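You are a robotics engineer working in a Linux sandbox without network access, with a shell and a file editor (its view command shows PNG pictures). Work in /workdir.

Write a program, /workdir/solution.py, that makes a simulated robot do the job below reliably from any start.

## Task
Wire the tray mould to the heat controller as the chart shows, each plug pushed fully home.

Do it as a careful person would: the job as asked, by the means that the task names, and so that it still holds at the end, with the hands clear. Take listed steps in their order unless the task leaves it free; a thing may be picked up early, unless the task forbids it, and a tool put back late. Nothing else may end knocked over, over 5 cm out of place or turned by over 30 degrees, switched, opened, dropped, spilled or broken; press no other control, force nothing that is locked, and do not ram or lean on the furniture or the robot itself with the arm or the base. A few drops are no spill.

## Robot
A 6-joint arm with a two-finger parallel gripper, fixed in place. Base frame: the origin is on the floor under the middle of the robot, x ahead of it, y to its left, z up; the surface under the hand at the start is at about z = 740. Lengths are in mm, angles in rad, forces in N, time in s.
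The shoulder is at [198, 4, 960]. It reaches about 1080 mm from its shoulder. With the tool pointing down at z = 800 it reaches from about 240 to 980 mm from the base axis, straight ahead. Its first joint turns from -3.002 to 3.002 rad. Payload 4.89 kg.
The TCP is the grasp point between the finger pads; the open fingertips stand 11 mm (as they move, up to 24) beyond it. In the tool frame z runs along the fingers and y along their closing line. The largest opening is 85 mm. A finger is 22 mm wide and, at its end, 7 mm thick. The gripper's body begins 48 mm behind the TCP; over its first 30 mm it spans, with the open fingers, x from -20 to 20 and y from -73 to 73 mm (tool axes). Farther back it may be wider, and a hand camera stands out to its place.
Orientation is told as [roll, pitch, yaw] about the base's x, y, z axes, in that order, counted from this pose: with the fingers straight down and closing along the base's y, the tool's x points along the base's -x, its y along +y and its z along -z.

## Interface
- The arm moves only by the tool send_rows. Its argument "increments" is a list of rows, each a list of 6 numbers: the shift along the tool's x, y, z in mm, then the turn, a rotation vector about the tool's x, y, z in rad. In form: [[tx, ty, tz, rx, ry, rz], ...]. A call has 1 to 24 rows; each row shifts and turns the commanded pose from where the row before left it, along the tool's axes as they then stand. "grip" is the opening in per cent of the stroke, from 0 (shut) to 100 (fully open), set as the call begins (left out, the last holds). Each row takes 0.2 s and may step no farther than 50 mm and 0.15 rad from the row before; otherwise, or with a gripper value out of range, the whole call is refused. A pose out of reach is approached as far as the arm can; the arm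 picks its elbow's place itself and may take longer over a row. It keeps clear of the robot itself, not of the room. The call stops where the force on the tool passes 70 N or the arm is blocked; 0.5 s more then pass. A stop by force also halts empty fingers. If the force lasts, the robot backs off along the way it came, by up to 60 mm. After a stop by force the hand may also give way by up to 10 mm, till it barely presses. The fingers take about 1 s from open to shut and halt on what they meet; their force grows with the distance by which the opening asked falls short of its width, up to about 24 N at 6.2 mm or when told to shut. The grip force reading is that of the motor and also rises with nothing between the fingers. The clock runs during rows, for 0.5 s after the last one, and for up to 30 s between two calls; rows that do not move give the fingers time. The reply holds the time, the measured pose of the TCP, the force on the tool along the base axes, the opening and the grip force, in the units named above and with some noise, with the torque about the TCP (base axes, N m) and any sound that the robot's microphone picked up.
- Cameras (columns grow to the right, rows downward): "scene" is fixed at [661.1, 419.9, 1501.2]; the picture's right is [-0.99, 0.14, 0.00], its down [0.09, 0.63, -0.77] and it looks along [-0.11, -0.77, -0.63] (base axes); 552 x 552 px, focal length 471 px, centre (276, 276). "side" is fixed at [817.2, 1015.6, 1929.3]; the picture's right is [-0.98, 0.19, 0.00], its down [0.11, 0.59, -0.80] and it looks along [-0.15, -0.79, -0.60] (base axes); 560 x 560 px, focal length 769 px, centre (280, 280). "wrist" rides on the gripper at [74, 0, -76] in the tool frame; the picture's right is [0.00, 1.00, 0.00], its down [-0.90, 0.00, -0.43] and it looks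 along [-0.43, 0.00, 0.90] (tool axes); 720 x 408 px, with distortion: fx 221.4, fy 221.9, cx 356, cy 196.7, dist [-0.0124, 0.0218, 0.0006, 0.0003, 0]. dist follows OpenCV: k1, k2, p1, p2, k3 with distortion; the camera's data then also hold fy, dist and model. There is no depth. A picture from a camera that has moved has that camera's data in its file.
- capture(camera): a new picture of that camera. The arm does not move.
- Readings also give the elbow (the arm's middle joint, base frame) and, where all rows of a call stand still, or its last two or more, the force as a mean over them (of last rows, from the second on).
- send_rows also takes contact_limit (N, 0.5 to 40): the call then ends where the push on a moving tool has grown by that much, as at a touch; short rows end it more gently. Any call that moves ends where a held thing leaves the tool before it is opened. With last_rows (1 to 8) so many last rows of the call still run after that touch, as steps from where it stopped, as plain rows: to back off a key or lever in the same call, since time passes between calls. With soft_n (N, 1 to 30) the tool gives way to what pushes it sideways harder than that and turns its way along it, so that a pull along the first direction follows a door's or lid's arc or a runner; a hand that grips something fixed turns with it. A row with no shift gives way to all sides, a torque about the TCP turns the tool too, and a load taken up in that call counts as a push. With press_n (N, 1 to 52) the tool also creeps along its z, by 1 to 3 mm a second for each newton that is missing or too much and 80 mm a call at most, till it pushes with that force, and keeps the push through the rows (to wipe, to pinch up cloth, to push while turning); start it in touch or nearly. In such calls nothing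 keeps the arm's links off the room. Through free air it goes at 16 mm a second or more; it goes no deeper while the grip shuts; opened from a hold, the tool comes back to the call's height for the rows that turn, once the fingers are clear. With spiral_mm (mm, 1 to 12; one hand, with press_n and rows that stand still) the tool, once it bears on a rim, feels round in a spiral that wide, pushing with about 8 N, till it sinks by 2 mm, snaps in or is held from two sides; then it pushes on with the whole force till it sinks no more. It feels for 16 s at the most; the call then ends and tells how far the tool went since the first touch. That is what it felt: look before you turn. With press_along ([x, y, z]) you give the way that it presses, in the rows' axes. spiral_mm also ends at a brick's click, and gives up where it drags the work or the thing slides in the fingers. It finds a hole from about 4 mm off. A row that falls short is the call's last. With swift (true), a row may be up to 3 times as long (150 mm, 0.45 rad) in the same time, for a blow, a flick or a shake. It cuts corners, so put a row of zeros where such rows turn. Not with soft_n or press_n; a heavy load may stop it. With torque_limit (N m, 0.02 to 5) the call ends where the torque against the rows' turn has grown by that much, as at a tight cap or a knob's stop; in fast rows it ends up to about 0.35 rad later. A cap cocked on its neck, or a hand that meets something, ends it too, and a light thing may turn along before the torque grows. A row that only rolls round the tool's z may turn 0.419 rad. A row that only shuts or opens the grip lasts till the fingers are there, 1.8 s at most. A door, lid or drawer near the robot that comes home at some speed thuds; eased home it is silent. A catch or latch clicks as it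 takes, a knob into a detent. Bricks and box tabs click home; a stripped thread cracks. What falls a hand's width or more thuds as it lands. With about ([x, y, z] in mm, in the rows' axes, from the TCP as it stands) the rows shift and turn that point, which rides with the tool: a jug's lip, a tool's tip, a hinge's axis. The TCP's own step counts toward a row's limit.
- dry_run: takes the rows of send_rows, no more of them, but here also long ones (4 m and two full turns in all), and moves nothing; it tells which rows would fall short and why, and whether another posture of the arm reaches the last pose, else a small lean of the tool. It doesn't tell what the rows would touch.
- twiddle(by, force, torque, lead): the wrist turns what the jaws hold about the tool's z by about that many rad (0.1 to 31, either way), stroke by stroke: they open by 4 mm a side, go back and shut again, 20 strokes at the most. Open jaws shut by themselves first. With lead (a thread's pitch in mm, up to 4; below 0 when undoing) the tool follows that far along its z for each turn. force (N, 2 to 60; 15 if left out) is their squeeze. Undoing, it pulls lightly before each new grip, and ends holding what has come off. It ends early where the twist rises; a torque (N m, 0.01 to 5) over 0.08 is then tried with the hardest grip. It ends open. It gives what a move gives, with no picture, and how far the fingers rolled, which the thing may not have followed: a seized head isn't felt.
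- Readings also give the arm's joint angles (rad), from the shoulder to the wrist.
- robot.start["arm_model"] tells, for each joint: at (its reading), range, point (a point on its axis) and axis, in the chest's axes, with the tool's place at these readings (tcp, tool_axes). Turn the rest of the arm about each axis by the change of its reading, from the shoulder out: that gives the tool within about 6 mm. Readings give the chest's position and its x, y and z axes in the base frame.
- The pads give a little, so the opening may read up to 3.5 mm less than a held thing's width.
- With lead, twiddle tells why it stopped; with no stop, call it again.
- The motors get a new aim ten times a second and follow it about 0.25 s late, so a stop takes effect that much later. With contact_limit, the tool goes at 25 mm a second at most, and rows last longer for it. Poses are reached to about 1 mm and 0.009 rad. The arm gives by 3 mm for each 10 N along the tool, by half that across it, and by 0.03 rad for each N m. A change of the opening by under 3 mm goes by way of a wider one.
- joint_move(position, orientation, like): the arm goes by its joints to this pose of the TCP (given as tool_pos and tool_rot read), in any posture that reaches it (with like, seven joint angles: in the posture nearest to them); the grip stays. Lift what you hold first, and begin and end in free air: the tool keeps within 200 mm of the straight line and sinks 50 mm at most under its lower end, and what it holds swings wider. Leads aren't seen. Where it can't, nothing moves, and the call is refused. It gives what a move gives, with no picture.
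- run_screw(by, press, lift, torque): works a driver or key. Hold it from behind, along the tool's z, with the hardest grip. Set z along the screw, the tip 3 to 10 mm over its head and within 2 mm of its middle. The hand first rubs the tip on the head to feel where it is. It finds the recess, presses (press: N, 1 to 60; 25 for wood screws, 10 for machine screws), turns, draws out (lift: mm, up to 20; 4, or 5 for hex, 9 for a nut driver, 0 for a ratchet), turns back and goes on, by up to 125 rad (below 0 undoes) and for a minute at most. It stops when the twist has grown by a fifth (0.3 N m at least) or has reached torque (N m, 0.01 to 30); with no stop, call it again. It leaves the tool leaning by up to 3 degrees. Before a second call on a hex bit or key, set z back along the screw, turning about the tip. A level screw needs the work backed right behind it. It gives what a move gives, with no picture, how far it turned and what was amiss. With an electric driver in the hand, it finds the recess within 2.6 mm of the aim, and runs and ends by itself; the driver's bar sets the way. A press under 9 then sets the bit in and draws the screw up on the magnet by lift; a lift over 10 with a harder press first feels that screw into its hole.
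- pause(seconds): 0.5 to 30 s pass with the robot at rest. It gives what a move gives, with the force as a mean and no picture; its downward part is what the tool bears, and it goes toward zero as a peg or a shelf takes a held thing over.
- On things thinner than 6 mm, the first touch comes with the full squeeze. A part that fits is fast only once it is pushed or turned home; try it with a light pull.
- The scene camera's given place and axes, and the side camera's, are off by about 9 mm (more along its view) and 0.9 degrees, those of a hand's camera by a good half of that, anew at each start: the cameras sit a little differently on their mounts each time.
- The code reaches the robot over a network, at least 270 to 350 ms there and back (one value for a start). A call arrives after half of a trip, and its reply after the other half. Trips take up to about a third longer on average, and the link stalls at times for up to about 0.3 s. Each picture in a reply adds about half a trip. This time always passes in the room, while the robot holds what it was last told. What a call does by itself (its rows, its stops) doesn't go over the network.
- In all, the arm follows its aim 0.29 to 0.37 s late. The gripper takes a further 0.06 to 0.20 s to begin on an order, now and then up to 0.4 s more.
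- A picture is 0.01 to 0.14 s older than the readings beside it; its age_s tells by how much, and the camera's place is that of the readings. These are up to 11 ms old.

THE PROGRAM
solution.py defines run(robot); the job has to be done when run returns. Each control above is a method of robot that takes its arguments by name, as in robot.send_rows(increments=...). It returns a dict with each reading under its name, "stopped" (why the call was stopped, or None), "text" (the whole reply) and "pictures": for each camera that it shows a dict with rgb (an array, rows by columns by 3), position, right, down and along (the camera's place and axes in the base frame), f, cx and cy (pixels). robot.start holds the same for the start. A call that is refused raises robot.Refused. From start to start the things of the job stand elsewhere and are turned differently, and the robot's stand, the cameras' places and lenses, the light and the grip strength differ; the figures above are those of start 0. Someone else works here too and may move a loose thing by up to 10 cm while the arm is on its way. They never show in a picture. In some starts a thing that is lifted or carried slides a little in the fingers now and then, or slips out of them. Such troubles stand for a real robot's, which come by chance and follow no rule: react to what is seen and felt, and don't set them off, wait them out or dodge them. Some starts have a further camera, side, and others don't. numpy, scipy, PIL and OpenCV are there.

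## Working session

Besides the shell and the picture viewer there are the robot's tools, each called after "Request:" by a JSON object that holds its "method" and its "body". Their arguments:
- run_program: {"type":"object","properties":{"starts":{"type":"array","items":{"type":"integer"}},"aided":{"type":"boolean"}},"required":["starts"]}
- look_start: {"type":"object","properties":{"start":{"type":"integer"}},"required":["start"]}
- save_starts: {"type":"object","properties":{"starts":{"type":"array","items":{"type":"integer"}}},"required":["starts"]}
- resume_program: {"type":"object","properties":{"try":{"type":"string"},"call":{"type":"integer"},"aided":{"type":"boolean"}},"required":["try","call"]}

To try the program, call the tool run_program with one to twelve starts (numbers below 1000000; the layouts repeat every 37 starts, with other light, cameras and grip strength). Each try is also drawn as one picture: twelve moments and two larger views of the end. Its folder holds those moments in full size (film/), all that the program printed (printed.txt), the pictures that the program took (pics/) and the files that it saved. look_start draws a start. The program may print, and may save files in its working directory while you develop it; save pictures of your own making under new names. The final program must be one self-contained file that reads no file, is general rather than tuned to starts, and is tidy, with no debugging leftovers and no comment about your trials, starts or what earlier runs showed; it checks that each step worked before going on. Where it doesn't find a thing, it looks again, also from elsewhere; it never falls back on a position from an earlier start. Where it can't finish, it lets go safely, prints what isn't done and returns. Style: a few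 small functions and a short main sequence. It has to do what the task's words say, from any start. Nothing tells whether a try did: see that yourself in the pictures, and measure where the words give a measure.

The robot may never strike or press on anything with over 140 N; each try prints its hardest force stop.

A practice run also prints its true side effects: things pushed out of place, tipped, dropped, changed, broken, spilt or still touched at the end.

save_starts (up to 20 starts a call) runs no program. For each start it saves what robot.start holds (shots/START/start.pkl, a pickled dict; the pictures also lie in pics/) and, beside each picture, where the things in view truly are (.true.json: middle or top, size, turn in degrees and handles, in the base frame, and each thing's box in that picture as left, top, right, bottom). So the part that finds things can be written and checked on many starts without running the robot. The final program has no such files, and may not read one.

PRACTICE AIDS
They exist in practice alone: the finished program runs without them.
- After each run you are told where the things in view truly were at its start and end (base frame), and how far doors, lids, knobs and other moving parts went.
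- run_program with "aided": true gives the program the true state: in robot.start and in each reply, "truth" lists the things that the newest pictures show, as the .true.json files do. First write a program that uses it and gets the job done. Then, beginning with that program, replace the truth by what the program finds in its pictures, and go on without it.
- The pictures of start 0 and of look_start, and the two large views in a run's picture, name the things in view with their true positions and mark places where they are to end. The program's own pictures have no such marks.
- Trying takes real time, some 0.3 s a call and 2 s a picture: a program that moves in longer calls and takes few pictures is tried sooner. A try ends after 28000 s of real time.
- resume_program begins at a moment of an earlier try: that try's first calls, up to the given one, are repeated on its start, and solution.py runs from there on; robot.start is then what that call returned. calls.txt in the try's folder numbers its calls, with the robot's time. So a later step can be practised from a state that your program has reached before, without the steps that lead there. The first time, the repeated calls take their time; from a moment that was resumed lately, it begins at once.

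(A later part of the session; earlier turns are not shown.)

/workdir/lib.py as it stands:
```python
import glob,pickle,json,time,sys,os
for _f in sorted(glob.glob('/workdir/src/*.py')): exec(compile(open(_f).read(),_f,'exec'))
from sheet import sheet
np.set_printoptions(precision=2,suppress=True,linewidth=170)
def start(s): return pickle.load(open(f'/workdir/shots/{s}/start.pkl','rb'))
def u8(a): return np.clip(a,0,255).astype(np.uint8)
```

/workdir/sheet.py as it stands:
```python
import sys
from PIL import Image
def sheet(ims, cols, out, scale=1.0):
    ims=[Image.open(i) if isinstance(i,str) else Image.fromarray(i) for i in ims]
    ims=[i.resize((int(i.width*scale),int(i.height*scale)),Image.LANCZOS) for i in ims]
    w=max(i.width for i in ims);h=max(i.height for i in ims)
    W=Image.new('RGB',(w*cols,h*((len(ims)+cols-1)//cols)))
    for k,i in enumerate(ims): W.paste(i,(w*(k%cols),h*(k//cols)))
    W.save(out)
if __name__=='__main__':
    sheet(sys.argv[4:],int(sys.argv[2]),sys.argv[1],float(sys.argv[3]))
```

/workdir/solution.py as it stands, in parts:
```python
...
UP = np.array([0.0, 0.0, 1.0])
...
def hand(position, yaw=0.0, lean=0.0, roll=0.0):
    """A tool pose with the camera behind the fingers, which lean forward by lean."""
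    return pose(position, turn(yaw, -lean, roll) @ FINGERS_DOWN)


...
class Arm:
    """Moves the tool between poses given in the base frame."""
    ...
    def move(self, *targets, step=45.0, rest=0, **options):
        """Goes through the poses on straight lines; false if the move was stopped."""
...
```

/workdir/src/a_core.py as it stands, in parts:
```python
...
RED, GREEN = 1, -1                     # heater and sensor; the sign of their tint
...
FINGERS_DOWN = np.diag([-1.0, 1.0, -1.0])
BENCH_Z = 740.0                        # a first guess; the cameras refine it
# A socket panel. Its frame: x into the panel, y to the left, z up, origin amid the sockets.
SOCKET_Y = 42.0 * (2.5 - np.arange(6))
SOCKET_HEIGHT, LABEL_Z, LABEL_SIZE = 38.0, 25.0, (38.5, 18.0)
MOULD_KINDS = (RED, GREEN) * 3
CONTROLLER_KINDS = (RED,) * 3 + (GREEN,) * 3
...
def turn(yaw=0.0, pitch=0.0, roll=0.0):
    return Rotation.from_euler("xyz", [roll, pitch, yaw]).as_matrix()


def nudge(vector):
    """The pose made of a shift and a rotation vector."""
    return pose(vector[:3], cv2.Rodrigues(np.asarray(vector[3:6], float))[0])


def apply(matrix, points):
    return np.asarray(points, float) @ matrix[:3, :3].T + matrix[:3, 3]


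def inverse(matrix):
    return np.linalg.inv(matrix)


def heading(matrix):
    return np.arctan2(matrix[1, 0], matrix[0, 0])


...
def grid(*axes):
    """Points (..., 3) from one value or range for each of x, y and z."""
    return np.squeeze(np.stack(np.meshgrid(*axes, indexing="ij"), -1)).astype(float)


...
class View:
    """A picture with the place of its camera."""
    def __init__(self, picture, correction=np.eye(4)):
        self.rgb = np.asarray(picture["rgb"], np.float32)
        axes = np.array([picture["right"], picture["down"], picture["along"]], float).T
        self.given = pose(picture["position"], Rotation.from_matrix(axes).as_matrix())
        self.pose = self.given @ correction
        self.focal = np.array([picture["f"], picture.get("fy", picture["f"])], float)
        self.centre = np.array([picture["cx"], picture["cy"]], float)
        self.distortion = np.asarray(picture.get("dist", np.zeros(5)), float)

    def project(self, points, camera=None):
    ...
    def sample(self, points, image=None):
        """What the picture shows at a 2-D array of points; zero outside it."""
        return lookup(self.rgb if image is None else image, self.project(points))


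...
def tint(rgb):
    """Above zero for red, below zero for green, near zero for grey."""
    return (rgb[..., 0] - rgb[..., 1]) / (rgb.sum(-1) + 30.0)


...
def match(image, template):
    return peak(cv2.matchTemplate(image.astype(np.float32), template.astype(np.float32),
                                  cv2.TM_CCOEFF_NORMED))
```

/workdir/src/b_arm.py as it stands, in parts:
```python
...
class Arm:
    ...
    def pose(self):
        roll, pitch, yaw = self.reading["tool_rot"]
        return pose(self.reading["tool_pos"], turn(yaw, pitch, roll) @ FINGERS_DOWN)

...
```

View /workdir/v/a.png

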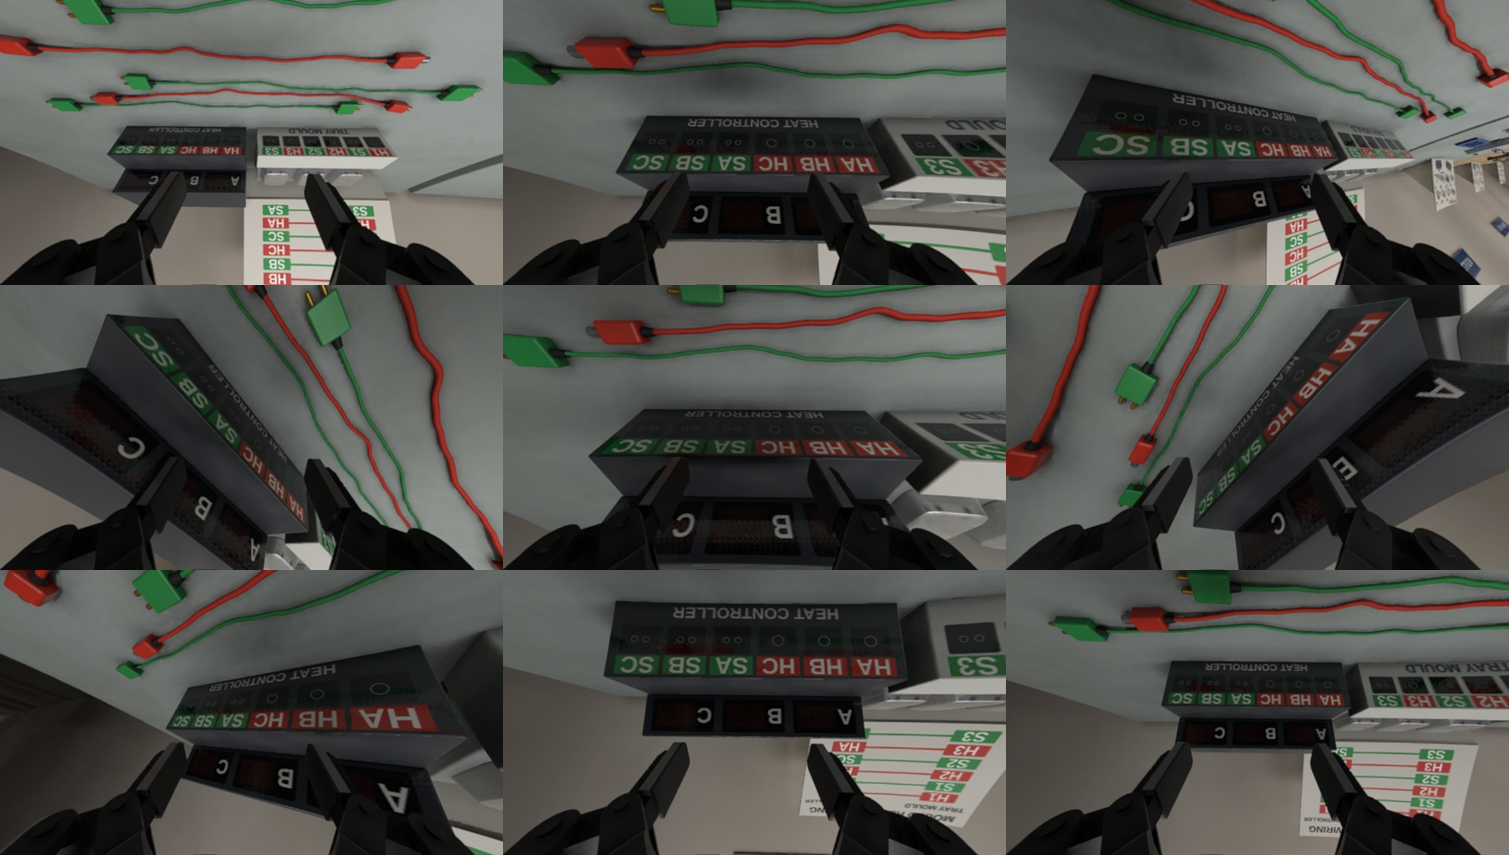

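```bash
cd /workdir; cat >> src/c_panels.py <<'EOF'
def face_points(y, z, half_width, half_height, cell):
    """A patch of a panel's face as it is seen from the front."""
    across, down = (cell * np.arange(-round(h / cell), round(h / cell) + 1) for h in (half_width, half_height))
    return grid(0, y - across, z - down).transpose(1, 0, 2)


def label_pattern(points, kinds):
    rows = np.abs(points[..., 2] - LABEL_Z) < LABEL_SIZE[1] / 2
    return sum(kind * (np.abs(points[..., 1] - y) < LABEL_SIZE[0] / 2) for kind, y in zip(kinds, SOCKET_Y)) * rows


def ring_pattern(points, kind):
    radius, holes = (5.3, [0.0]) if kind == RED else (3.1, [-5.5, 5.5])
    return sum(np.exp(-((np.hypot(points[..., 1] - y, points[..., 2]) - radius) / 1.0) ** 2) for y in holes)


def find_labels(view, frame, kinds, reach):
    """The labels in a view, as pairs of a point on the panel and its pixel."""
    score, (down, right) = match(tint(view.sample(apply(frame, face_points(0, LABEL_Z, 130 + reach, 14 + reach, 1)))),
                                 label_pattern(face_points(0, LABEL_Z, 130, 14, 1), kinds))
    found = []
    for y in (SOCKET_Y[1:] + SOCKET_Y[:-1]) / 2 if score > 0.4 else []:
        patch = view.sample(apply(frame, face_points(y - right, LABEL_Z - down, 46 + 14, 14 + 10, 1)))
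        score, (dz, dy) = match(tint(patch), label_pattern(face_points(y, LABEL_Z, 46, 14, 1), kinds))
        if score > 0.55:
            found.append(([0, y, LABEL_Z], view.project(apply(frame, [0, y - right - dy, LABEL_Z - down - dz]))))
    return found


def find_rings(view, frame, kinds, reach, cell=0.25):
    """The rims of the sockets in a view, as pairs of a point on the panel and its pixel."""
    found = []
    for y, kind in zip(SOCKET_Y, kinds):
        ends = view.project(apply(frame, [[0, y, 0], [0, y + 1, 0], [0, y, 1]]))
        if np.linalg.svd(ends[1:] - ends[0])[1].min() < 0.6:
            continue
        patch = view.sample(apply(frame, face_points(y, 0, 11 + reach, 8 + reach, cell))).max(-1)
        ridges = cv2.morphologyEx(patch, cv2.MORPH_TOPHAT, cv2.getStructuringElement(cv2.MORPH_ELLIPSE, (17, 17)))
        score, (dz, dy) = match(ridges, ring_pattern(face_points(0, 0, 11, 8, cell), kind))
        if score > 0.6:
            found.append(([0, y, 0], view.project(apply(frame, [0, y - dy * cell, -dz * cell]))))
    return found


def adjust(views, frames, finder, reach, noise, mount_play=1.0):
    """Fits both panels and the camera's mount to what the views show.

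    Returns the frames, the mount's correction and the number of good sightings on each panel."""
    sightings = []
    for view, (index, kinds) in itertools.product(views, enumerate((MOULD_KINDS, CONTROLLER_KINDS))):
        found = finder(view, frames[index], kinds, reach)
        if found:
            sightings.append((view, index, *map(np.array, zip(*found))))

    def unpack(x):
        return [pose([*x[i:i + 2], x[12]], turn(x[i + 2])) for i in (6, 9)], nudge(x[:6])

    def misses(x):
        panels, correction = unpack(x)
        return [view.project(apply(panels[index], points), view.given @ correction) - pixels
                for view, index, points, pixels in sightings]

    guess = np.r_[np.zeros(6), frames[0][:2, 3], heading(frames[0]), frames[1][:2, 3], heading(frames[1]),
                  BENCH_Z + SOCKET_HEIGHT]
    spread = np.r_[np.repeat([8, 0.015], 3) * mount_play, [100, 100, 0.2] * 2, 10 * mount_play]
    fit = least_squares(lambda x: np.concatenate([*(m.ravel() / noise for m in misses(x)), (x - guess) / spread]),
                        guess, x_scale=spread, loss="soft_l1").x
    good = [0, 0]
    for (_, index, _, _), miss in zip(sightings, misses(fit)):
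        good[index] += int((np.linalg.norm(miss, axis=1) < 3 * noise).sum())
    for view in views:
        view.pose = view.given @ nudge(fit[:6])
    adjust.dbg = sightings, misses(fit), fit #DBG
    return *unpack(fit), good


EOF
cat > t6.py <<'EOF'
from lib import *
def P(r):
    a,b,c=r['tool_rot'];return pose(r['tool_pos'],turn(c,b,a)@FINGERS_DOWN)
for s in (0,1,7,31):
    fr,log=pickle.load(open(f'runs/004_start{s}/log.pkl','rb'))
    V=[View(e['pic']) for e in log]
    t=time.time()
    for vs,finder,reach,noise,play in [(V[:1],find_labels,50,1.5,.01),(V,find_labels,30,1.5,1),(V,find_labels,8,1.5,1),(V,find_rings,4,.3,1),(V,find_rings,2,.3,1)]:
        fr,cor,good=adjust(vs,fr,finder,reach,noise,play)
        S,m,fit=adjust.dbg;m=np.concatenate(m)
        print(s,good,len(m),'rms %.2f'%np.sqrt((m**2).mean()),fit*([1]*3+[1000]*3+[1,1,57.296]*2+[1]))
    print(time.time()-t,(inverse(fr[0])@fr[1])[:3,3])
    # free: pitch, focal, centre, dist
    for usetool in (0,1):
      M=np.mean([inverse(P(e['r2']))@v.given for e,v in zip(log,V)],0)
      G={id(v):(pose(P(e['r2'])[:3,3]+v.given[:3,:3]@M[:3,:3].T@M[:3,3],v.given[:3,:3]) if usetool else v.given) for e,v in zip(log,V)}
      for free in (0,1):
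        def res(x):
            o=[]
            for v,i,pts,px in S:
                F=pose([*x[6+3*i:8+3*i],x[12]],turn(x[8+3*i]))
                q=v.project(apply(F,pts*(1+x[13])),G[id(v)]@nudge(x[:6]))
                if free: q=(q-v.centre)*(1+x[14])+v.centre+x[15:17]
                o.append((q-px).ravel())
            return np.concatenate(o)
        r=least_squares(res,np.r_[fit,0,0,0,0],x_scale='jac',loss='soft_l1',f_scale=.3)
        print('   tool',usetool,'rms %.3f'%np.sqrt((r.fun**2).mean()),r.x*([1]*3+[1000]*3+[1,1,57.296]*2+[1,42,100,1,1]))
EOF
python3 t6.py
```

```text
0 [5, 1] 6 rms 0.62 [  -0.      0.     -0.     -0.      0.      0.    695.12 -312.84  -44.86  492.34 -526.61  -45.    778.  ]
0 [44, 26] 90 rms 3.64 [   2.04    1.56  -15.67    0.59    2.25   12.33  702.05 -304.26  -44.29  488.76 -518.93  -45.76  783.84]
0 [49, 18] 72 rms 3.39 [   1.01    1.61  -15.2     0.81    5.85   12.13  701.37 -304.47  -44.36  488.15 -519.96  -45.09  784.34]
0 [15, 12] 57 rms 2.32 [   4.74    3.58  -11.71    4.16   -7.26    9.69  702.92 -304.67  -44.78  488.34 -519.79  -44.86  785.44]
0 [17, 13] 54 rms 1.01 [   5.04    3.5   -10.89    3.48  -10.96   11.25  702.85 -305.05  -44.96  487.93 -520.43  -45.19  785.44]
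1.8325412273406982 [   0.14 -304.27    0.  ]
   tool 0 rms 0.153 [   1.74    0.35  -17.99    3.11    2.16   13.44  701.67 -302.98  -44.9   486.58 -517.9   -44.98  782.02    1.95    0.      0.      0.  ]
   tool 0 rms 0.142 [   1.3     0.69  -18.78   -0.3     1.61   13.7   701.76 -303.05  -44.93  486.66 -517.98  -45.02  782.19    1.95    0.41   -0.69    0.96]
   tool 1 rms 0.135 [   1.69    0.32  -19.1     2.16    2.75   14.13  701.44 -302.42  -44.92  486.35 -517.29  -45.01  782.32    2.11    0.      0.      0.  ]
   tool 1 rms 0.121 [   1.18    0.31  -19.42    2.78    2.25   14.34  701.34 -302.44  -44.94  486.24 -517.33  -45.04  782.22    2.1     0.23   -0.68    0.02]
1 [3, 1] 6 rms 2.27 [  -0.     -0.      0.      0.     -0.     -0.    741.7  -338.36  -43.74  516.12 -564.14  -45.    778.01]
1 [39, 10] 58 rms 2.56 [   3.17    0.47    7.67   -7.32   -0.83   -5.32  735.97 -338.59  -44.65  520.97 -555.66  -45.    783.6 ]
1 [53, 16] 73 rms 2.11 [   2.63    2.55   10.4    -4.12    3.44   -6.01  736.05 -338.88  -44.69  523.25 -554.12  -45.69  784.57]
1 [20, 17] 72 rms 2.22 [   3.23    2.67   13.88    1.04   -0.53   -5.33  735.85 -338.28  -44.92  520.98 -553.14  -44.98  784.17]
1 [30, 30] 68 rms 0.42 [   4.21    1.61   15.21   -0.66   -5.41   -3.73  735.97 -338.13  -45.11  520.93 -552.99  -45.15  783.05]
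1.5694174766540527 [   0.44 -303.98    0.  ]
   tool 0 rms 0.160 [   4.23    1.05    8.87   -2.92   -4.23   -6.68  735.96 -338.07  -44.93  520.86 -553.09  -44.96  782.33    1.77    0.      0.      0.  ]
   tool 0 rms 0.148 [   4.17    1.15    8.59   -3.46   -5.73   -6.33  735.95 -338.12  -44.97  520.85 -553.12  -44.99  782.32    1.73    0.3    -0.41    0.27]
   tool 1 rms 0.133 [   4.5     0.8     8.61   -4.5    -2.     -8.33  736.52 -337.74  -44.79  521.64 -552.65  -44.83  782.22    1.89    0.      0.      0.  ]
   tool 1 rms 0.116 [   4.4     0.79    8.54   -2.11   -3.91   -7.59  736.52 -337.79  -44.85  521.62 -552.71  -44.89  782.25    1.91    0.05   -0.54   -0.62]
7 [5, 2] 7 rms 1.26 [ -0.    -0.     0.     0.    -0.    -0.   309.43 774.46  46.76 526.9  553.21  48.98 778.  ]
7 [50, 24] 81 rms 1.94 [  2.68   1.09   0.18  -5.11   9.54  -3.3  303.94 773.07  45.52 520.17 559.41  47.64 785.29]
7 [51, 26] 84 rms 2.44 [  2.54  -0.02   0.41  -3.28   8.31  -2.86 304.03 771.4   45.3  519.81 558.41  47.05 784.21]
7 [22, 5] 66 rms 2.23 [  2.78   0.65   3.4   -0.21   7.95  -1.75 303.51 771.51  45.11 519.89 557.15  45.97 784.45]
7 [26, 11] 55 rms 1.07 [  3.28   0.03   4.85   0.12   5.39   0.31 303.37 771.6   44.88 519.75 556.57  45.29 783.65]
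1.5416312217712402 [   1.59 -305.05    0.  ]
   tool 0 rms 0.186 [  3.74  -0.86  -2.31  -1.68   2.98  -1.6  303.37 771.52  45.04 518.41 556.64  45.1  782.24   2.02   0.     0.     0.  ]
   tool 0 rms 0.175 [  3.56  -0.8   -2.52  -0.04   1.9   -1.67 303.38 771.55  45.04 518.43 556.64  45.08 782.29   1.99   0.19  -0.51  -0.37]
   tool 1 rms 0.215 [  4.5   -1.02  -2.46  -0.24   3.34  -1.52 302.28 771.82  45.03 517.41 556.99  45.11 781.98   2.01   0.     0.     0.  ]
   tool 1 rms 0.180 [  4.21  -1.04  -2.16   2.39   1.01  -1.41 302.32 771.81  45.01 517.42 556.95  45.05 782.1    1.98  -0.17  -0.93  -0.75]
31 [3, 2] 7 rms 2.47 [  -0.     -0.      0.      0.     -0.     -0.    891.97 -411.27  -43.2   661.04 -635.    -43.22  778.01]
31 [36, 11] 57 rms 2.66 [   2.45   -4.97    6.85   -9.13   -2.18   -8.36  877.84 -408.87  -44.34  662.61 -624.49  -37.97  781.86]
31 [54, 20] 78 rms 1.99 [   1.06   -1.66   10.79   -7.91    5.09  -10.78  877.97 -409.31  -44.43  665.88 -626.19  -39.17  784.43]
31 [20, 7] 66 rms 2.09 [   0.3    -1.08   12.52   -3.51    9.01   -7.7   877.66 -408.75  -44.83  663.91 -624.54  -43.43  784.44]
31 [25, 15] 59 rms 1.02 [   0.89   -1.5    13.95   -2.61    6.11   -8.79  877.84 -408.77  -44.89  663.11 -624.06  -44.44  783.62]
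1.6552412509918213 [  -0.18 -304.07    0.  ]
   tool 0 rms 0.135 [   3.14   -2.74    7.32   -5.14   -6.31   -8.85  878.19 -409.09  -45.01  663.22 -624.08  -45.    781.99    2.08    0.      0.      0.  ]
   tool 0 rms 0.124 [   2.82   -2.73    7.47   -2.08   -6.35   -9.06  878.18 -409.13  -44.98  663.21 -624.12  -44.96  782.08    2.04    0.     -0.4    -0.78]
   tool 1 rms 0.147 [   3.34   -3.13    7.32   -5.97   -5.39   -9.13  878.11 -408.43  -45.01  663.12 -623.41  -44.97  782.02    1.99    0.      0.      0.  ]
   tool 1 rms 0.138 [   3.07   -3.11    7.3    -3.06   -5.4    -9.4   878.11 -408.48  -44.97  663.13 -623.46  -44.92  782.09    1.96    0.1    -0.33   -0.73]
```

```bash
cd /workdir; sed -i 's/^SOCKET_Y = 42.0/SOCKET_Y = 44.0/; s/= 38.0, 25.0, (38.5, 18.0)/= 42.0, 26.0, (40.5, 19.0)/; s/picture\["cy"\]\], float)/picture["cy"]], float) - 0.5/' src/a_core.py; sed -i 's/(5.3, \[0.0\])/(5.5, [0.0])/; s/(3.1, \[-5.5, 5.5\])/(3.3, [-5.6, 5.6])/; s/320/310/g; s/np.repeat(\[8, 0.015\], 3)/np.array([6, 6, 12, 0.015, 0.015, 0.015])/' src/c_panels.py
cat > t6.py <<'EOF'
from lib import *
ims=[];cal={}
for s in (0,1,7,31):
    fr,log=pickle.load(open(f'runs/004_start{s}/log.pkl','rb'))
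    V=[View(e['pic']) for e in log]
    for vs,finder,reach,noise,play in [(V[:1],find_labels,50,1.5,.01),(V,find_labels,30,1.5,1),(V,find_labels,8,1.5,1),(V,find_rings,4,.3,1),(V,find_rings,2,.3,1)]:
        fr,cor,good=adjust(vs,fr,finder,reach,noise,play)
        S,m,fit=adjust.dbg;m=np.concatenate(m)
        print(s,good,len(m),'rms %.2f'%np.sqrt((m**2).mean()),fit*([1]*3+[1000]*3+[1,1,57.296]*2+[1]))
    cal[s]=(fr,cor)
    if s==1:
        for i,k in ((0,7),(1,15)):
            ims.append(u8(V[k].sample(apply(fr[i],face_points(0,0,150,50,.2)))*(1+i)))
        ims.append(u8(128+400*tint(V[15].sample(apply(fr[i],face_points(0,0,150,50,.2))))))
pickle.dump(cal,open('cal.pkl','wb'))
sheet(ims,1,'v/a.png')
EOF
python3 t6.py
```

```text
0 [5, 1] 6 rms 2.04 [  -0.      0.     -0.01   -0.      0.      0.    689.67 -311.92  -47.08  491.49 -517.62  -45.    781.99]
0 [30, 30] 69 rms 9.54 [   2.11    0.92  -18.04    8.03   -3.02   12.35  701.71 -303.57  -44.46  486.   -519.12  -45.35  781.47]
0 [54, 32] 93 rms 3.26 [   1.14    0.38  -18.31    4.97    1.53   13.61  701.62 -303.46  -44.9   486.57 -518.46  -45.29  781.68]
0 [33, 39] 72 rms 0.17 [   1.04    0.47  -18.03    5.83    1.9    13.91  701.5  -303.26  -44.96  486.38 -518.11  -45.05  782.02]
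0 [33, 39] 72 rms 0.17 [   1.04    0.48  -18.04    5.85    1.91   13.9   701.5  -303.25  -44.96  486.38 -518.1   -45.05  782.02]
1 [5, 1] 6 rms 0.79 [  -0.     -0.      0.      0.     -0.     -0.    735.52 -336.43  -44.67  515.55 -554.37  -45.    782.  ]
1 [55, 26] 87 rms 1.96 [   3.61    1.04    8.01   -1.66   -2.74   -5.2   736.43 -338.52  -44.99  521.26 -553.64  -45.23  781.77]
1 [55, 38] 98 rms 1.42 [   3.7     0.95    8.03   -1.81   -2.94   -5.26  736.3  -338.36  -45.01  521.21 -553.42  -45.17  781.81]
1 [47, 47] 94 rms 0.18 [   3.97    0.92    8.11   -1.44   -4.95   -6.15  735.97 -338.17  -44.96  520.92 -553.14  -45.    782.16]
1 [47, 47] 94 rms 0.18 [   3.97    0.93    8.11   -1.44   -4.97   -6.16  735.97 -338.17  -44.96  520.92 -553.14  -45.    782.17]
7 [5, 1] 6 rms 0.17 [ -0.     0.    -0.    -0.     0.     0.   308.04 768.78  44.61 520.46 554.14  45.   782.  ]
7 [53, 38] 93 rms 1.72 [  3.55  -1.01  -2.26  -0.55   1.92  -1.51 303.62 771.77  44.96 518.59 556.64  45.07 781.95]
7 [53, 36] 92 rms 1.74 [  3.59  -1.07  -2.36  -0.31   1.92  -1.35 303.61 771.81  44.95 518.62 556.75  45.   781.78]
7 [41, 44] 85 rms 0.18 [  3.55  -0.63  -2.25   1.05   1.73  -1.34 303.44 771.55  45.01 518.43 556.61  45.01 782.32]
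7 [41, 44] 85 rms 0.18 [  3.55  -0.63  -2.26   1.04   1.72  -1.34 303.45 771.54  45.01 518.44 556.61  45.01 782.33]
31 [5, 3] 8 rms 1.48 [  -0.     -0.      0.      0.     -0.     -0.    885.33 -409.36  -44.07  660.47 -629.4   -44.27  782.  ]
31 [56, 16] 76 rms 1.34 [   2.58   -2.94    6.83   -6.16   -5.76   -8.63  878.95 -409.62  -44.89  663.82 -624.45  -45.49  781.76]
31 [55, 38] 100 rms 1.57 [   2.68   -2.97    7.35   -5.62   -4.91   -8.61  878.52 -409.22  -45.01  663.62 -624.24  -45.25  781.87]
31 [47, 49] 96 rms 0.13 [   2.66   -2.74    7.54   -3.43   -5.7    -9.14  878.15 -409.07  -44.97  663.18 -624.01  -44.98  782.14]
31 [47, 49] 96 rms 0.13 [   2.67   -2.74    7.54   -3.42   -5.7    -9.13  878.15 -409.06  -44.97  663.18 -624.01  -44.98  782.13]
```

View /workdir/v/a.png

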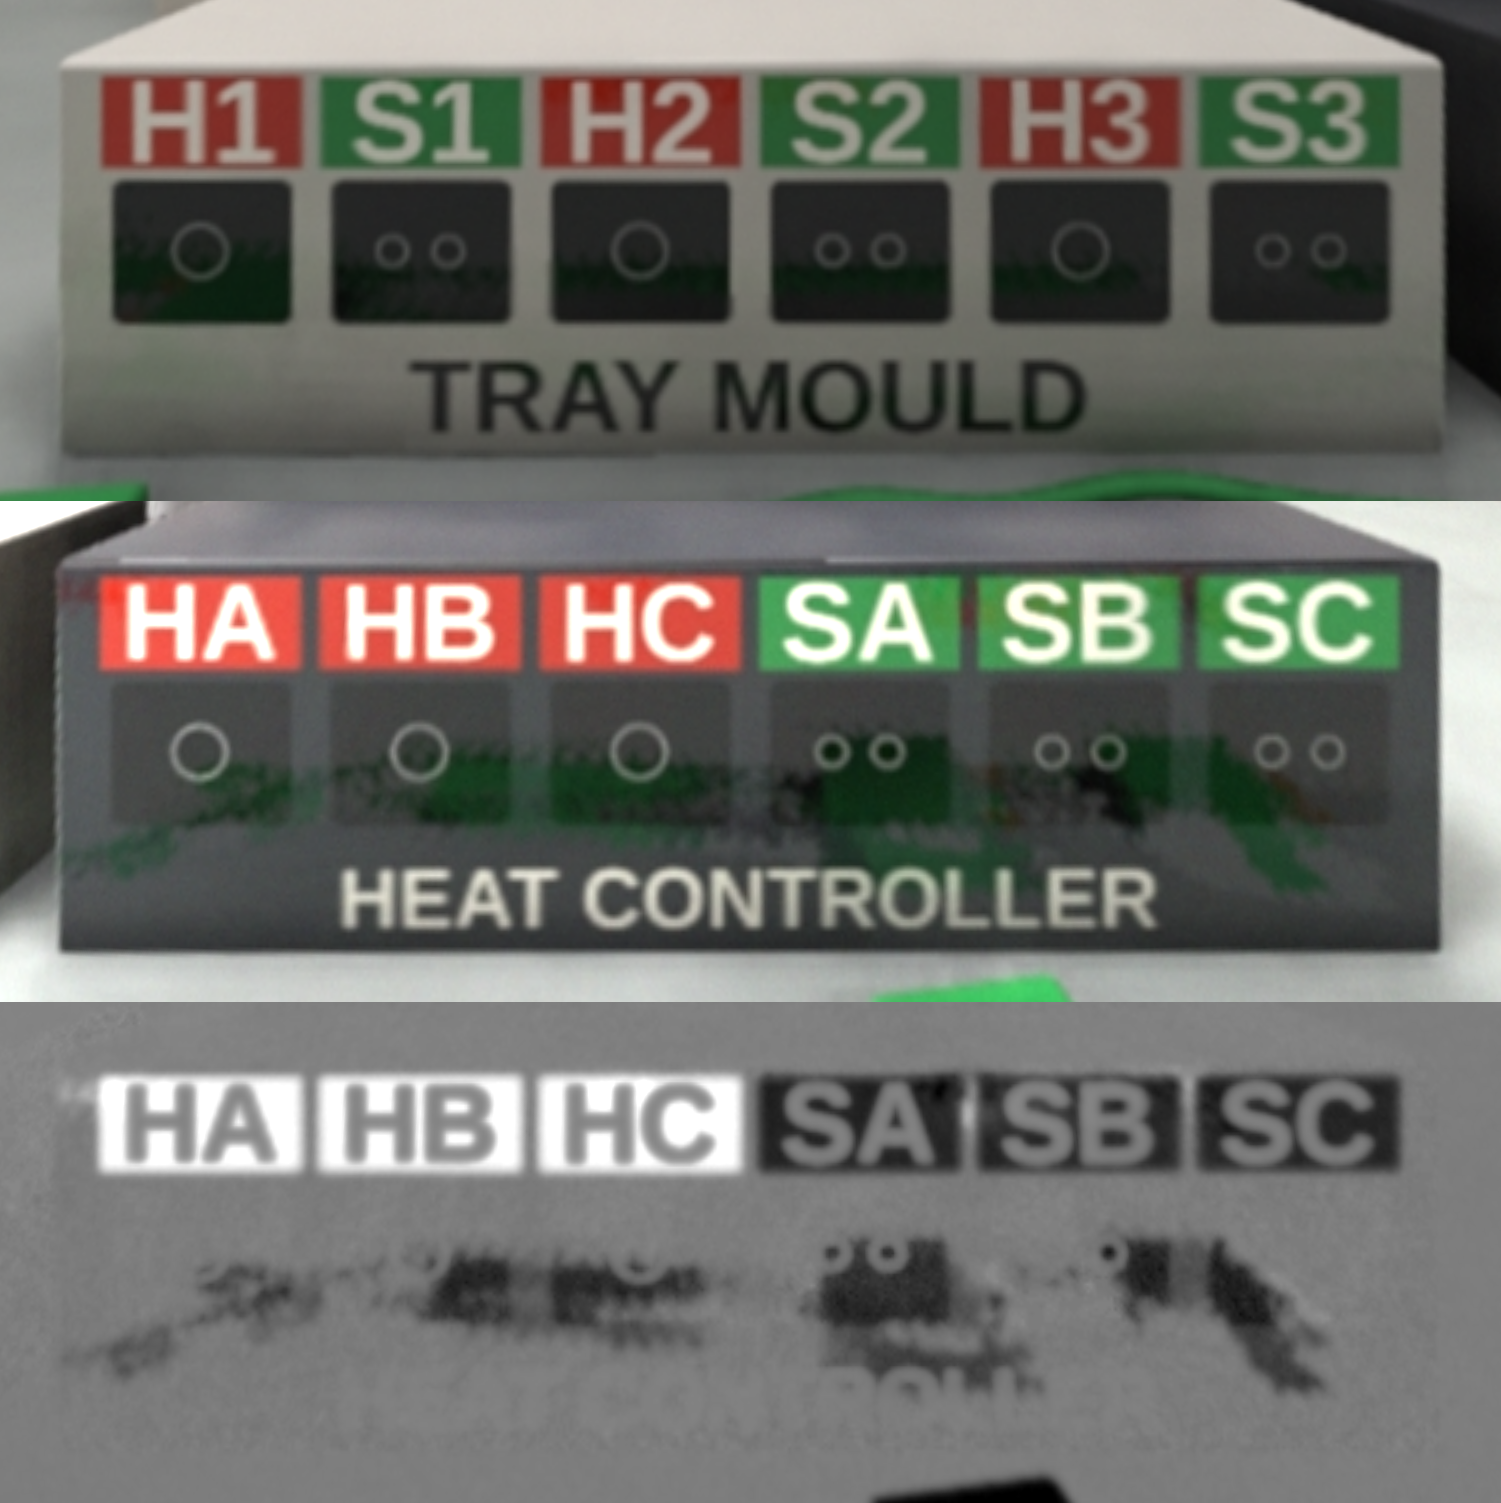

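```bash
cd /workdir; cat > t7.py <<'EOF'
from lib import *
fr,cor=pickle.load(open('cal.pkl','rb'))[0]
L=pickle.load(open('runs/003_start0/log.pkl','rb'))
W=[View(r['pictures']['wrist'],cor) for m,r in L if 'wrist' in r['pictures']]
ims=[]
for k,c,y,zs in [(9,(651,-62),45,(753,746.5)),(10,(651,-62),45,(753,746.5)),(9,(610,-23),47,(758,749))]:
    for z in zs:
        im=u8(W[k].sample(apply(pose([*c,z],turn(np.radians(y))),grid(np.arange(-40,40,.1),np.arange(20,-20,-.1),0).transpose(1,0,2))))
        for x in range(0,800,50): cv2.line(im,(x,0),(x,30 if x==400 else 12),(0,0,255),1)
        for x in range(0,400,50): cv2.line(im,(0,x),(30 if x==200 else 12,x),(0,0,255),1)
        ims.append(im)
sheet(ims,2,'v/a.png')
EOF
python3 t7.py
```

```text
(no output)
```

View /workdir/v/a.png

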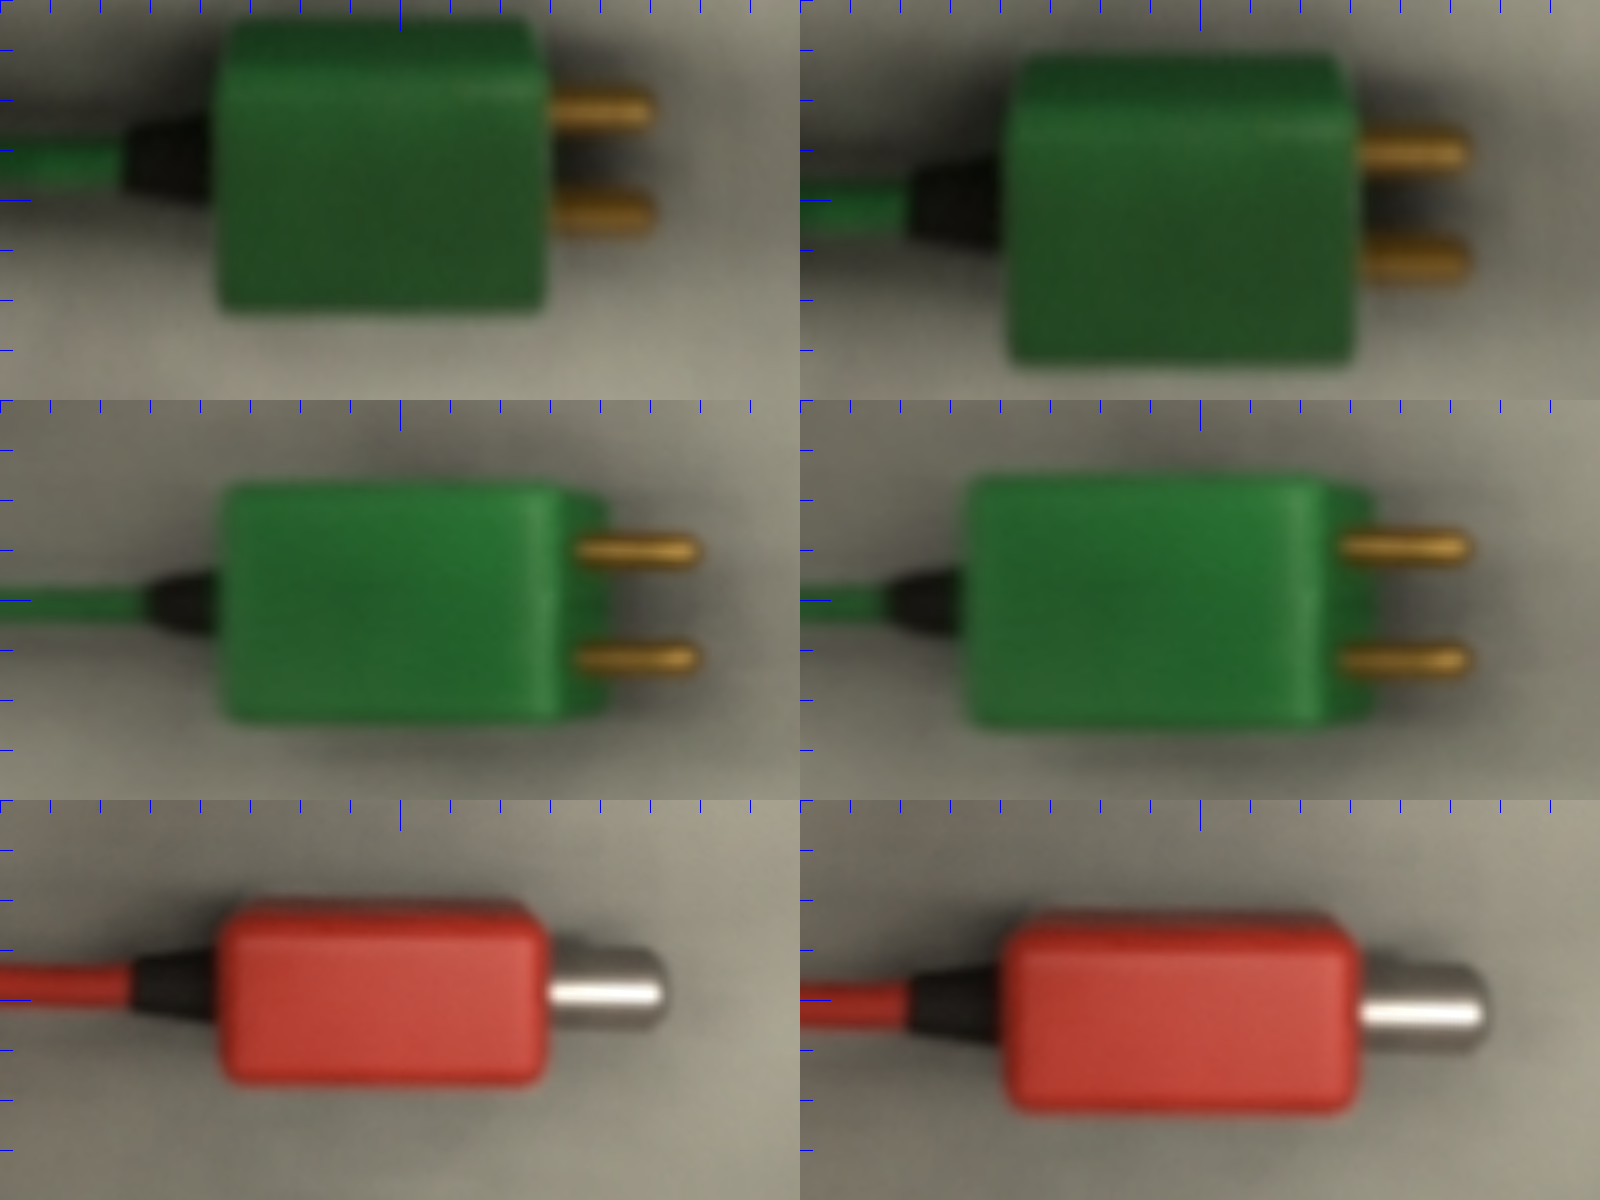

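```bash
cd /workdir; cat src/*.py > solution.py; cat >> solution.py <<'EOF'
import pickle, time
np.set_printoptions(precision=1,suppress=True,linewidth=170)
def run(robot):
    arm = Arm(robot)
    F = [pose([701.5, -303.25, 782.02], turn(np.radians(-44.96))), pose([486.38, -518.1, 782.02], turn(np.radians(-45.05)))]
    log = []
    def v(T): return np.r_[T[:3,3],1000*Rotation.from_matrix(T[:3,:3]).as_rotvec()]
    def snap(tag, c='wrist'):
        r = robot.capture(camera=c)
        log.append(dict(tag=tag, r=arm.reading, pic=r['pictures'][c], truth=r.get('truth')))
    def extra():
        return [l for l in arm.reading['text'].split('\n') if l.split(':')[0] not in ('time_s','tool_pos','tool_rot','force','wrist_torque','joint angles','elbow','chest position','chest axes',"joints allow a turn about the tool's z of")]
    def settle(T, n=3):
        for i in range(n):
            print('   err', v(inverse(T) @ arm.pose))
            arm.move(arm.aim @ inverse(arm.pose) @ T, rest=2)
        print('   err', v(inverse(T) @ arm.pose))
    lean = 0.25
    for c, y, w, h, S in [((651, -62), 45, 25, 13, F[0] @ pose([0, SOCKET_Y[5], 0])), ((610, -23), 47, 18, 18, F[0] @ pose([0, SOCKET_Y[4], 0]))]:
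        t0 = time.time()
        P = pose([*c, 740 + h / 2], turn(np.radians(y))) @ pose([-1.2, 0, 0])
        G = hand([-1, 0, -h / 2 + 4], 0, lean) @ pose([0, 0, -23.5])
        arm.move(pose(UP * 100) @ P @ G, pose(UP * 30) @ P @ G, opening=w + 12, rest=3); snap('above')
        settle(pose(UP * 30) @ P @ G)
        arm.move(pose(-UP * 30) @ arm.aim, step=10, rest=2); print('down', v(inverse(P @ G) @ arm.pose), arm.reading['force'], extra())
        arm.move(opening=0, rest=3); print('shut', arm.reading['force'], extra()); snap('shut')
        arm.move(pose(UP * 80) @ arm.aim, step=20, rest=2); snap('lifted'); snap('lifted', 'scene')
        T = S @ pose([-17 - 13 - 4, 0, 0]) @ G
        arm.move(S @ pose([-90, 0, 50]) @ G, S @ pose([-50, 0, 0]) @ G, step=25)
        arm.move(T, rest=3); settle(T); snap('before'); snap('before', 'scene')
        fw = S[:3, 0]
        for i in range(26):
            arm.move(pose(fw * 1.0) @ arm.aim, rest=3)
            f = S[:3, :3].T @ arm.reading['force']
            print(i, v(inverse(S) @ arm.pose @ inverse(G)) + [17, 0, 0, 0, 0, 0], f, extra())
            if f[0] < -27: break
        snap('in')
        arm.move(pose(-fw * 3.0) @ arm.aim, rest=3); print(S[:3, :3].T @ arm.reading['force'])
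        arm.move(opening=w + 8, rest=3); print(extra()); snap('open')
        arm.move(arm.aim @ pose([0, 0, -60]), step=20, rest=2); snap('up'); snap('up', 'scene')
        print('real', time.time() - t0)
    pickle.dump(log, open('log.pkl', 'wb'))
EOF
```

```text
(no output)
```

Request:
{"method": "run_program", "body": {"starts": [0], "aided": true}}

```text
start 0: the program ran to its end; ended at 160 s after 99 calls; force stops 0; side effects: none; picture: runs/005_start0/film.png
truly, at the start (base frame, mm): heater lead middle [422.0, -223.0, 744.0]; heater plug middle [610.0, -23.0, 749.0], turned -43.0 degrees; heater plug middle [233.0, -422.0, 749.0], turned 137.0 degrees; sensor lead middle [458.0, -257.0, 744.0]; sensor plug middle [651.0, -62.0, 746.0], turned -45.0 degrees; sensor plug middle [265.0, -451.0, 746.0], turned 133.0 degrees; heater lead middle [477.0, -326.0, 744.0]; heater plug middle [662.0, -123.0, 749.0], turned -49.0 degrees; heater plug middle [295.0, -531.0, 749.0], turned 138.0 degrees; sensor lead middle [386.0, -370.0, 744.0]; sensor plug middle [645.0, -285.0, 747.0], turned -74.0 degrees; sensor plug middle [158.0, -509.0, 746.0], turned 135.0 degrees; heater lead middle [458.0, -419.0, 744.0]; heater plug middle [648.0, -221.0, 749.0], turned -44.0 degrees; heater plug middle [268.0, -617.0, 749.0], turned 136.0 degrees; sensor lead middle [582.0, -371.0, 743.0]
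truly, at the end (base frame, mm): heater lead middle [408.0, -301.0, 753.0]; heater plug middle [644.0, -338.0, 782.0], turned -135.0 degrees; heater plug middle [203.0, -445.0, 749.0], turned 144.0 degrees; sensor lead middle [414.0, -322.0, 750.0]; sensor plug middle [612.0, -369.0, 782.0], turned -135.0 degrees; sensor plug middle [239.0, -483.0, 746.0], turned 133.0 degrees; heater lead middle [477.0, -326.0, 744.0]; heater plug middle [662.0, -123.0, 749.0], turned -49.0 degrees; heater plug middle [295.0, -531.0, 749.0], turned 138.0 degrees; sensor lead middle [386.0, -370.0, 744.0]; sensor plug middle [645.0, -285.0, 746.0], turned -75.0 degrees; sensor plug middle [158.0, -509.0, 746.0], turned 135.0 degrees; heater lead middle [458.0, -419.0, 744.0]; heater plug middle [648.0, -221.0, 749.0], turned -44.0 degrees; heater plug middle [268.0, -617.0, 749.0], turned 136.0 degrees; sensor lead middle [582.0, -371.0, 743.0]
.3  2. ] ['mean force: [-0.36, 4.39, 2.14]', 'gripper_width: 17.8', 'grasp_force: 23.8']
9 [-7.5  0.1  1.  -1.9 -3.   4.2] [-3.4  3.3  2.3] ['mean force: [-0.53, 4.47, 2.5]', 'gripper_width: 17.8', 'grasp_force: 23.5']
10 [-7.   0.2  1.1 -1.  -0.   3.5] [-4.   1.6  1.7] ['mean force: [-1.53, 5.11, 1.68]', 'gripper_width: 17.8', 'grasp_force: 23.5']
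11 [-6.6  0.2  1.1 -1.  -0.   2.5] [-6.8  0.4  1. ] ['mean force: [-3.93, 5.4, 1.14]', 'gripper_width: 17.8', 'grasp_force: 23.4']
12 [-6.6  0.2  1.1 -1.  -0.   2.5] [-5.9  1.3  1.5] ['mean force: [-4.35, 5.3, 1.62]', 'gripper_width: 17.8', 'grasp_force: 23.9']
13 [-5.8 -0.1  1.  -1.  -0.   3.5] [-8.8  2.1  3.6] ['mean force: [-4.82, 7.76, 3.85]', 'gripper_width: 17.8', 'grasp_force: 23.7']
14 [-5.5  0.3  0.8 -2.9  2.  -0. ] [-10.7  -1.1   3.6] ['mean force: [-7.78, 6.94, 3.75]', 'gripper_width: 17.8', 'grasp_force: 23.8']
15 [-3.6  0.2  0.8 -2.9 -0.  -0. ] [-9.1  0.6  3.2] ['mean force: [-6.61, 7.5, 3.46]', 'gripper_width: 17.8', 'grasp_force: 23.2']
16 [-2.7  0.2  0.8 -2.9 -2.  -0. ] [-8.8  0.6  5.3] ['mean force: [-6.09, 6.93, 4.49]', 'gripper_width: 17.8', 'grasp_force: 23.7']
17 [-2.1  0.2  0.9 -2.9 -0.  -0. ] [-9.1  1.1  3.4] ['mean force: [-6.02, 6.62, 3.18]', 'gripper_width: 17.8', 'grasp_force: 23.9', 'heard: snap']
18 [-1.1  0.1  1.  -2.9  4.   1. ] [-10.6   0.6   3.4] ['mean force: [-7.03, 8.19, 3.36]', 'gripper_width: 17.8', 'grasp_force: 23.8']
19 [-1.   0.1  1.  -1.9  2.   2.2] [-12.2   2.3   5.5] ['mean force: [-7.37, 10.22, 5.41]', 'gripper_width: 17.8', 'grasp_force: 23.8']
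20 [-1.  -0.   1.1 -1.9  6.   2.2] [-15.8   2.7   6.2] ['mean force: [-9.7, 12.6, 6.41]', 'gripper_width: 17.8', 'grasp_force: 23.6']
21 [-1.   0.   1.1 -1.9  9.   0.2] [-18.5   1.6   6.1] ['mean force: [-12.06, 13.79, 7.03]', 'gripper_width: 17.8', 'grasp_force: 23.9']
22 [-0.9  0.1  1.1 -1.9 11.   0.2] [-17.5   1.6   4.9] ['mean force: [-12.02, 13.32, 5.08]', 'gripper_width: 17.8', 'grasp_force: 23.7']
23 [-0.9  0.2  1.3 -3.9 16.  -0.3] [-24.5  -0.4   6.7] ['mean force: [-17.13, 16.92, 6.4]', 'gripper_width: 17.8', 'grasp_force: 23.4']
24 [-0.9  0.2  1.3 -3.9 16.  -0.3] [-23.6  -0.7   6.1] ['mean force: [-17.36, 16.98, 6.36]', 'gripper_width: 17.8', 'grasp_force: 24.2']
25 [-0.8  0.2  1.3 -2.9 20.  -0. ] [-28.5   0.1   6.9] ['mean force: [-20.36, 20.13, 6.91]', 'gripper_width: 17.8', 'grasp_force: 24.2']
[-18.8  -2.    5. ]
['mean force: [0.09, 0.1, -0.17]', 'gripper_width: 26.1', 'grasp_force: 0.0']
real 56.73812913894653
```

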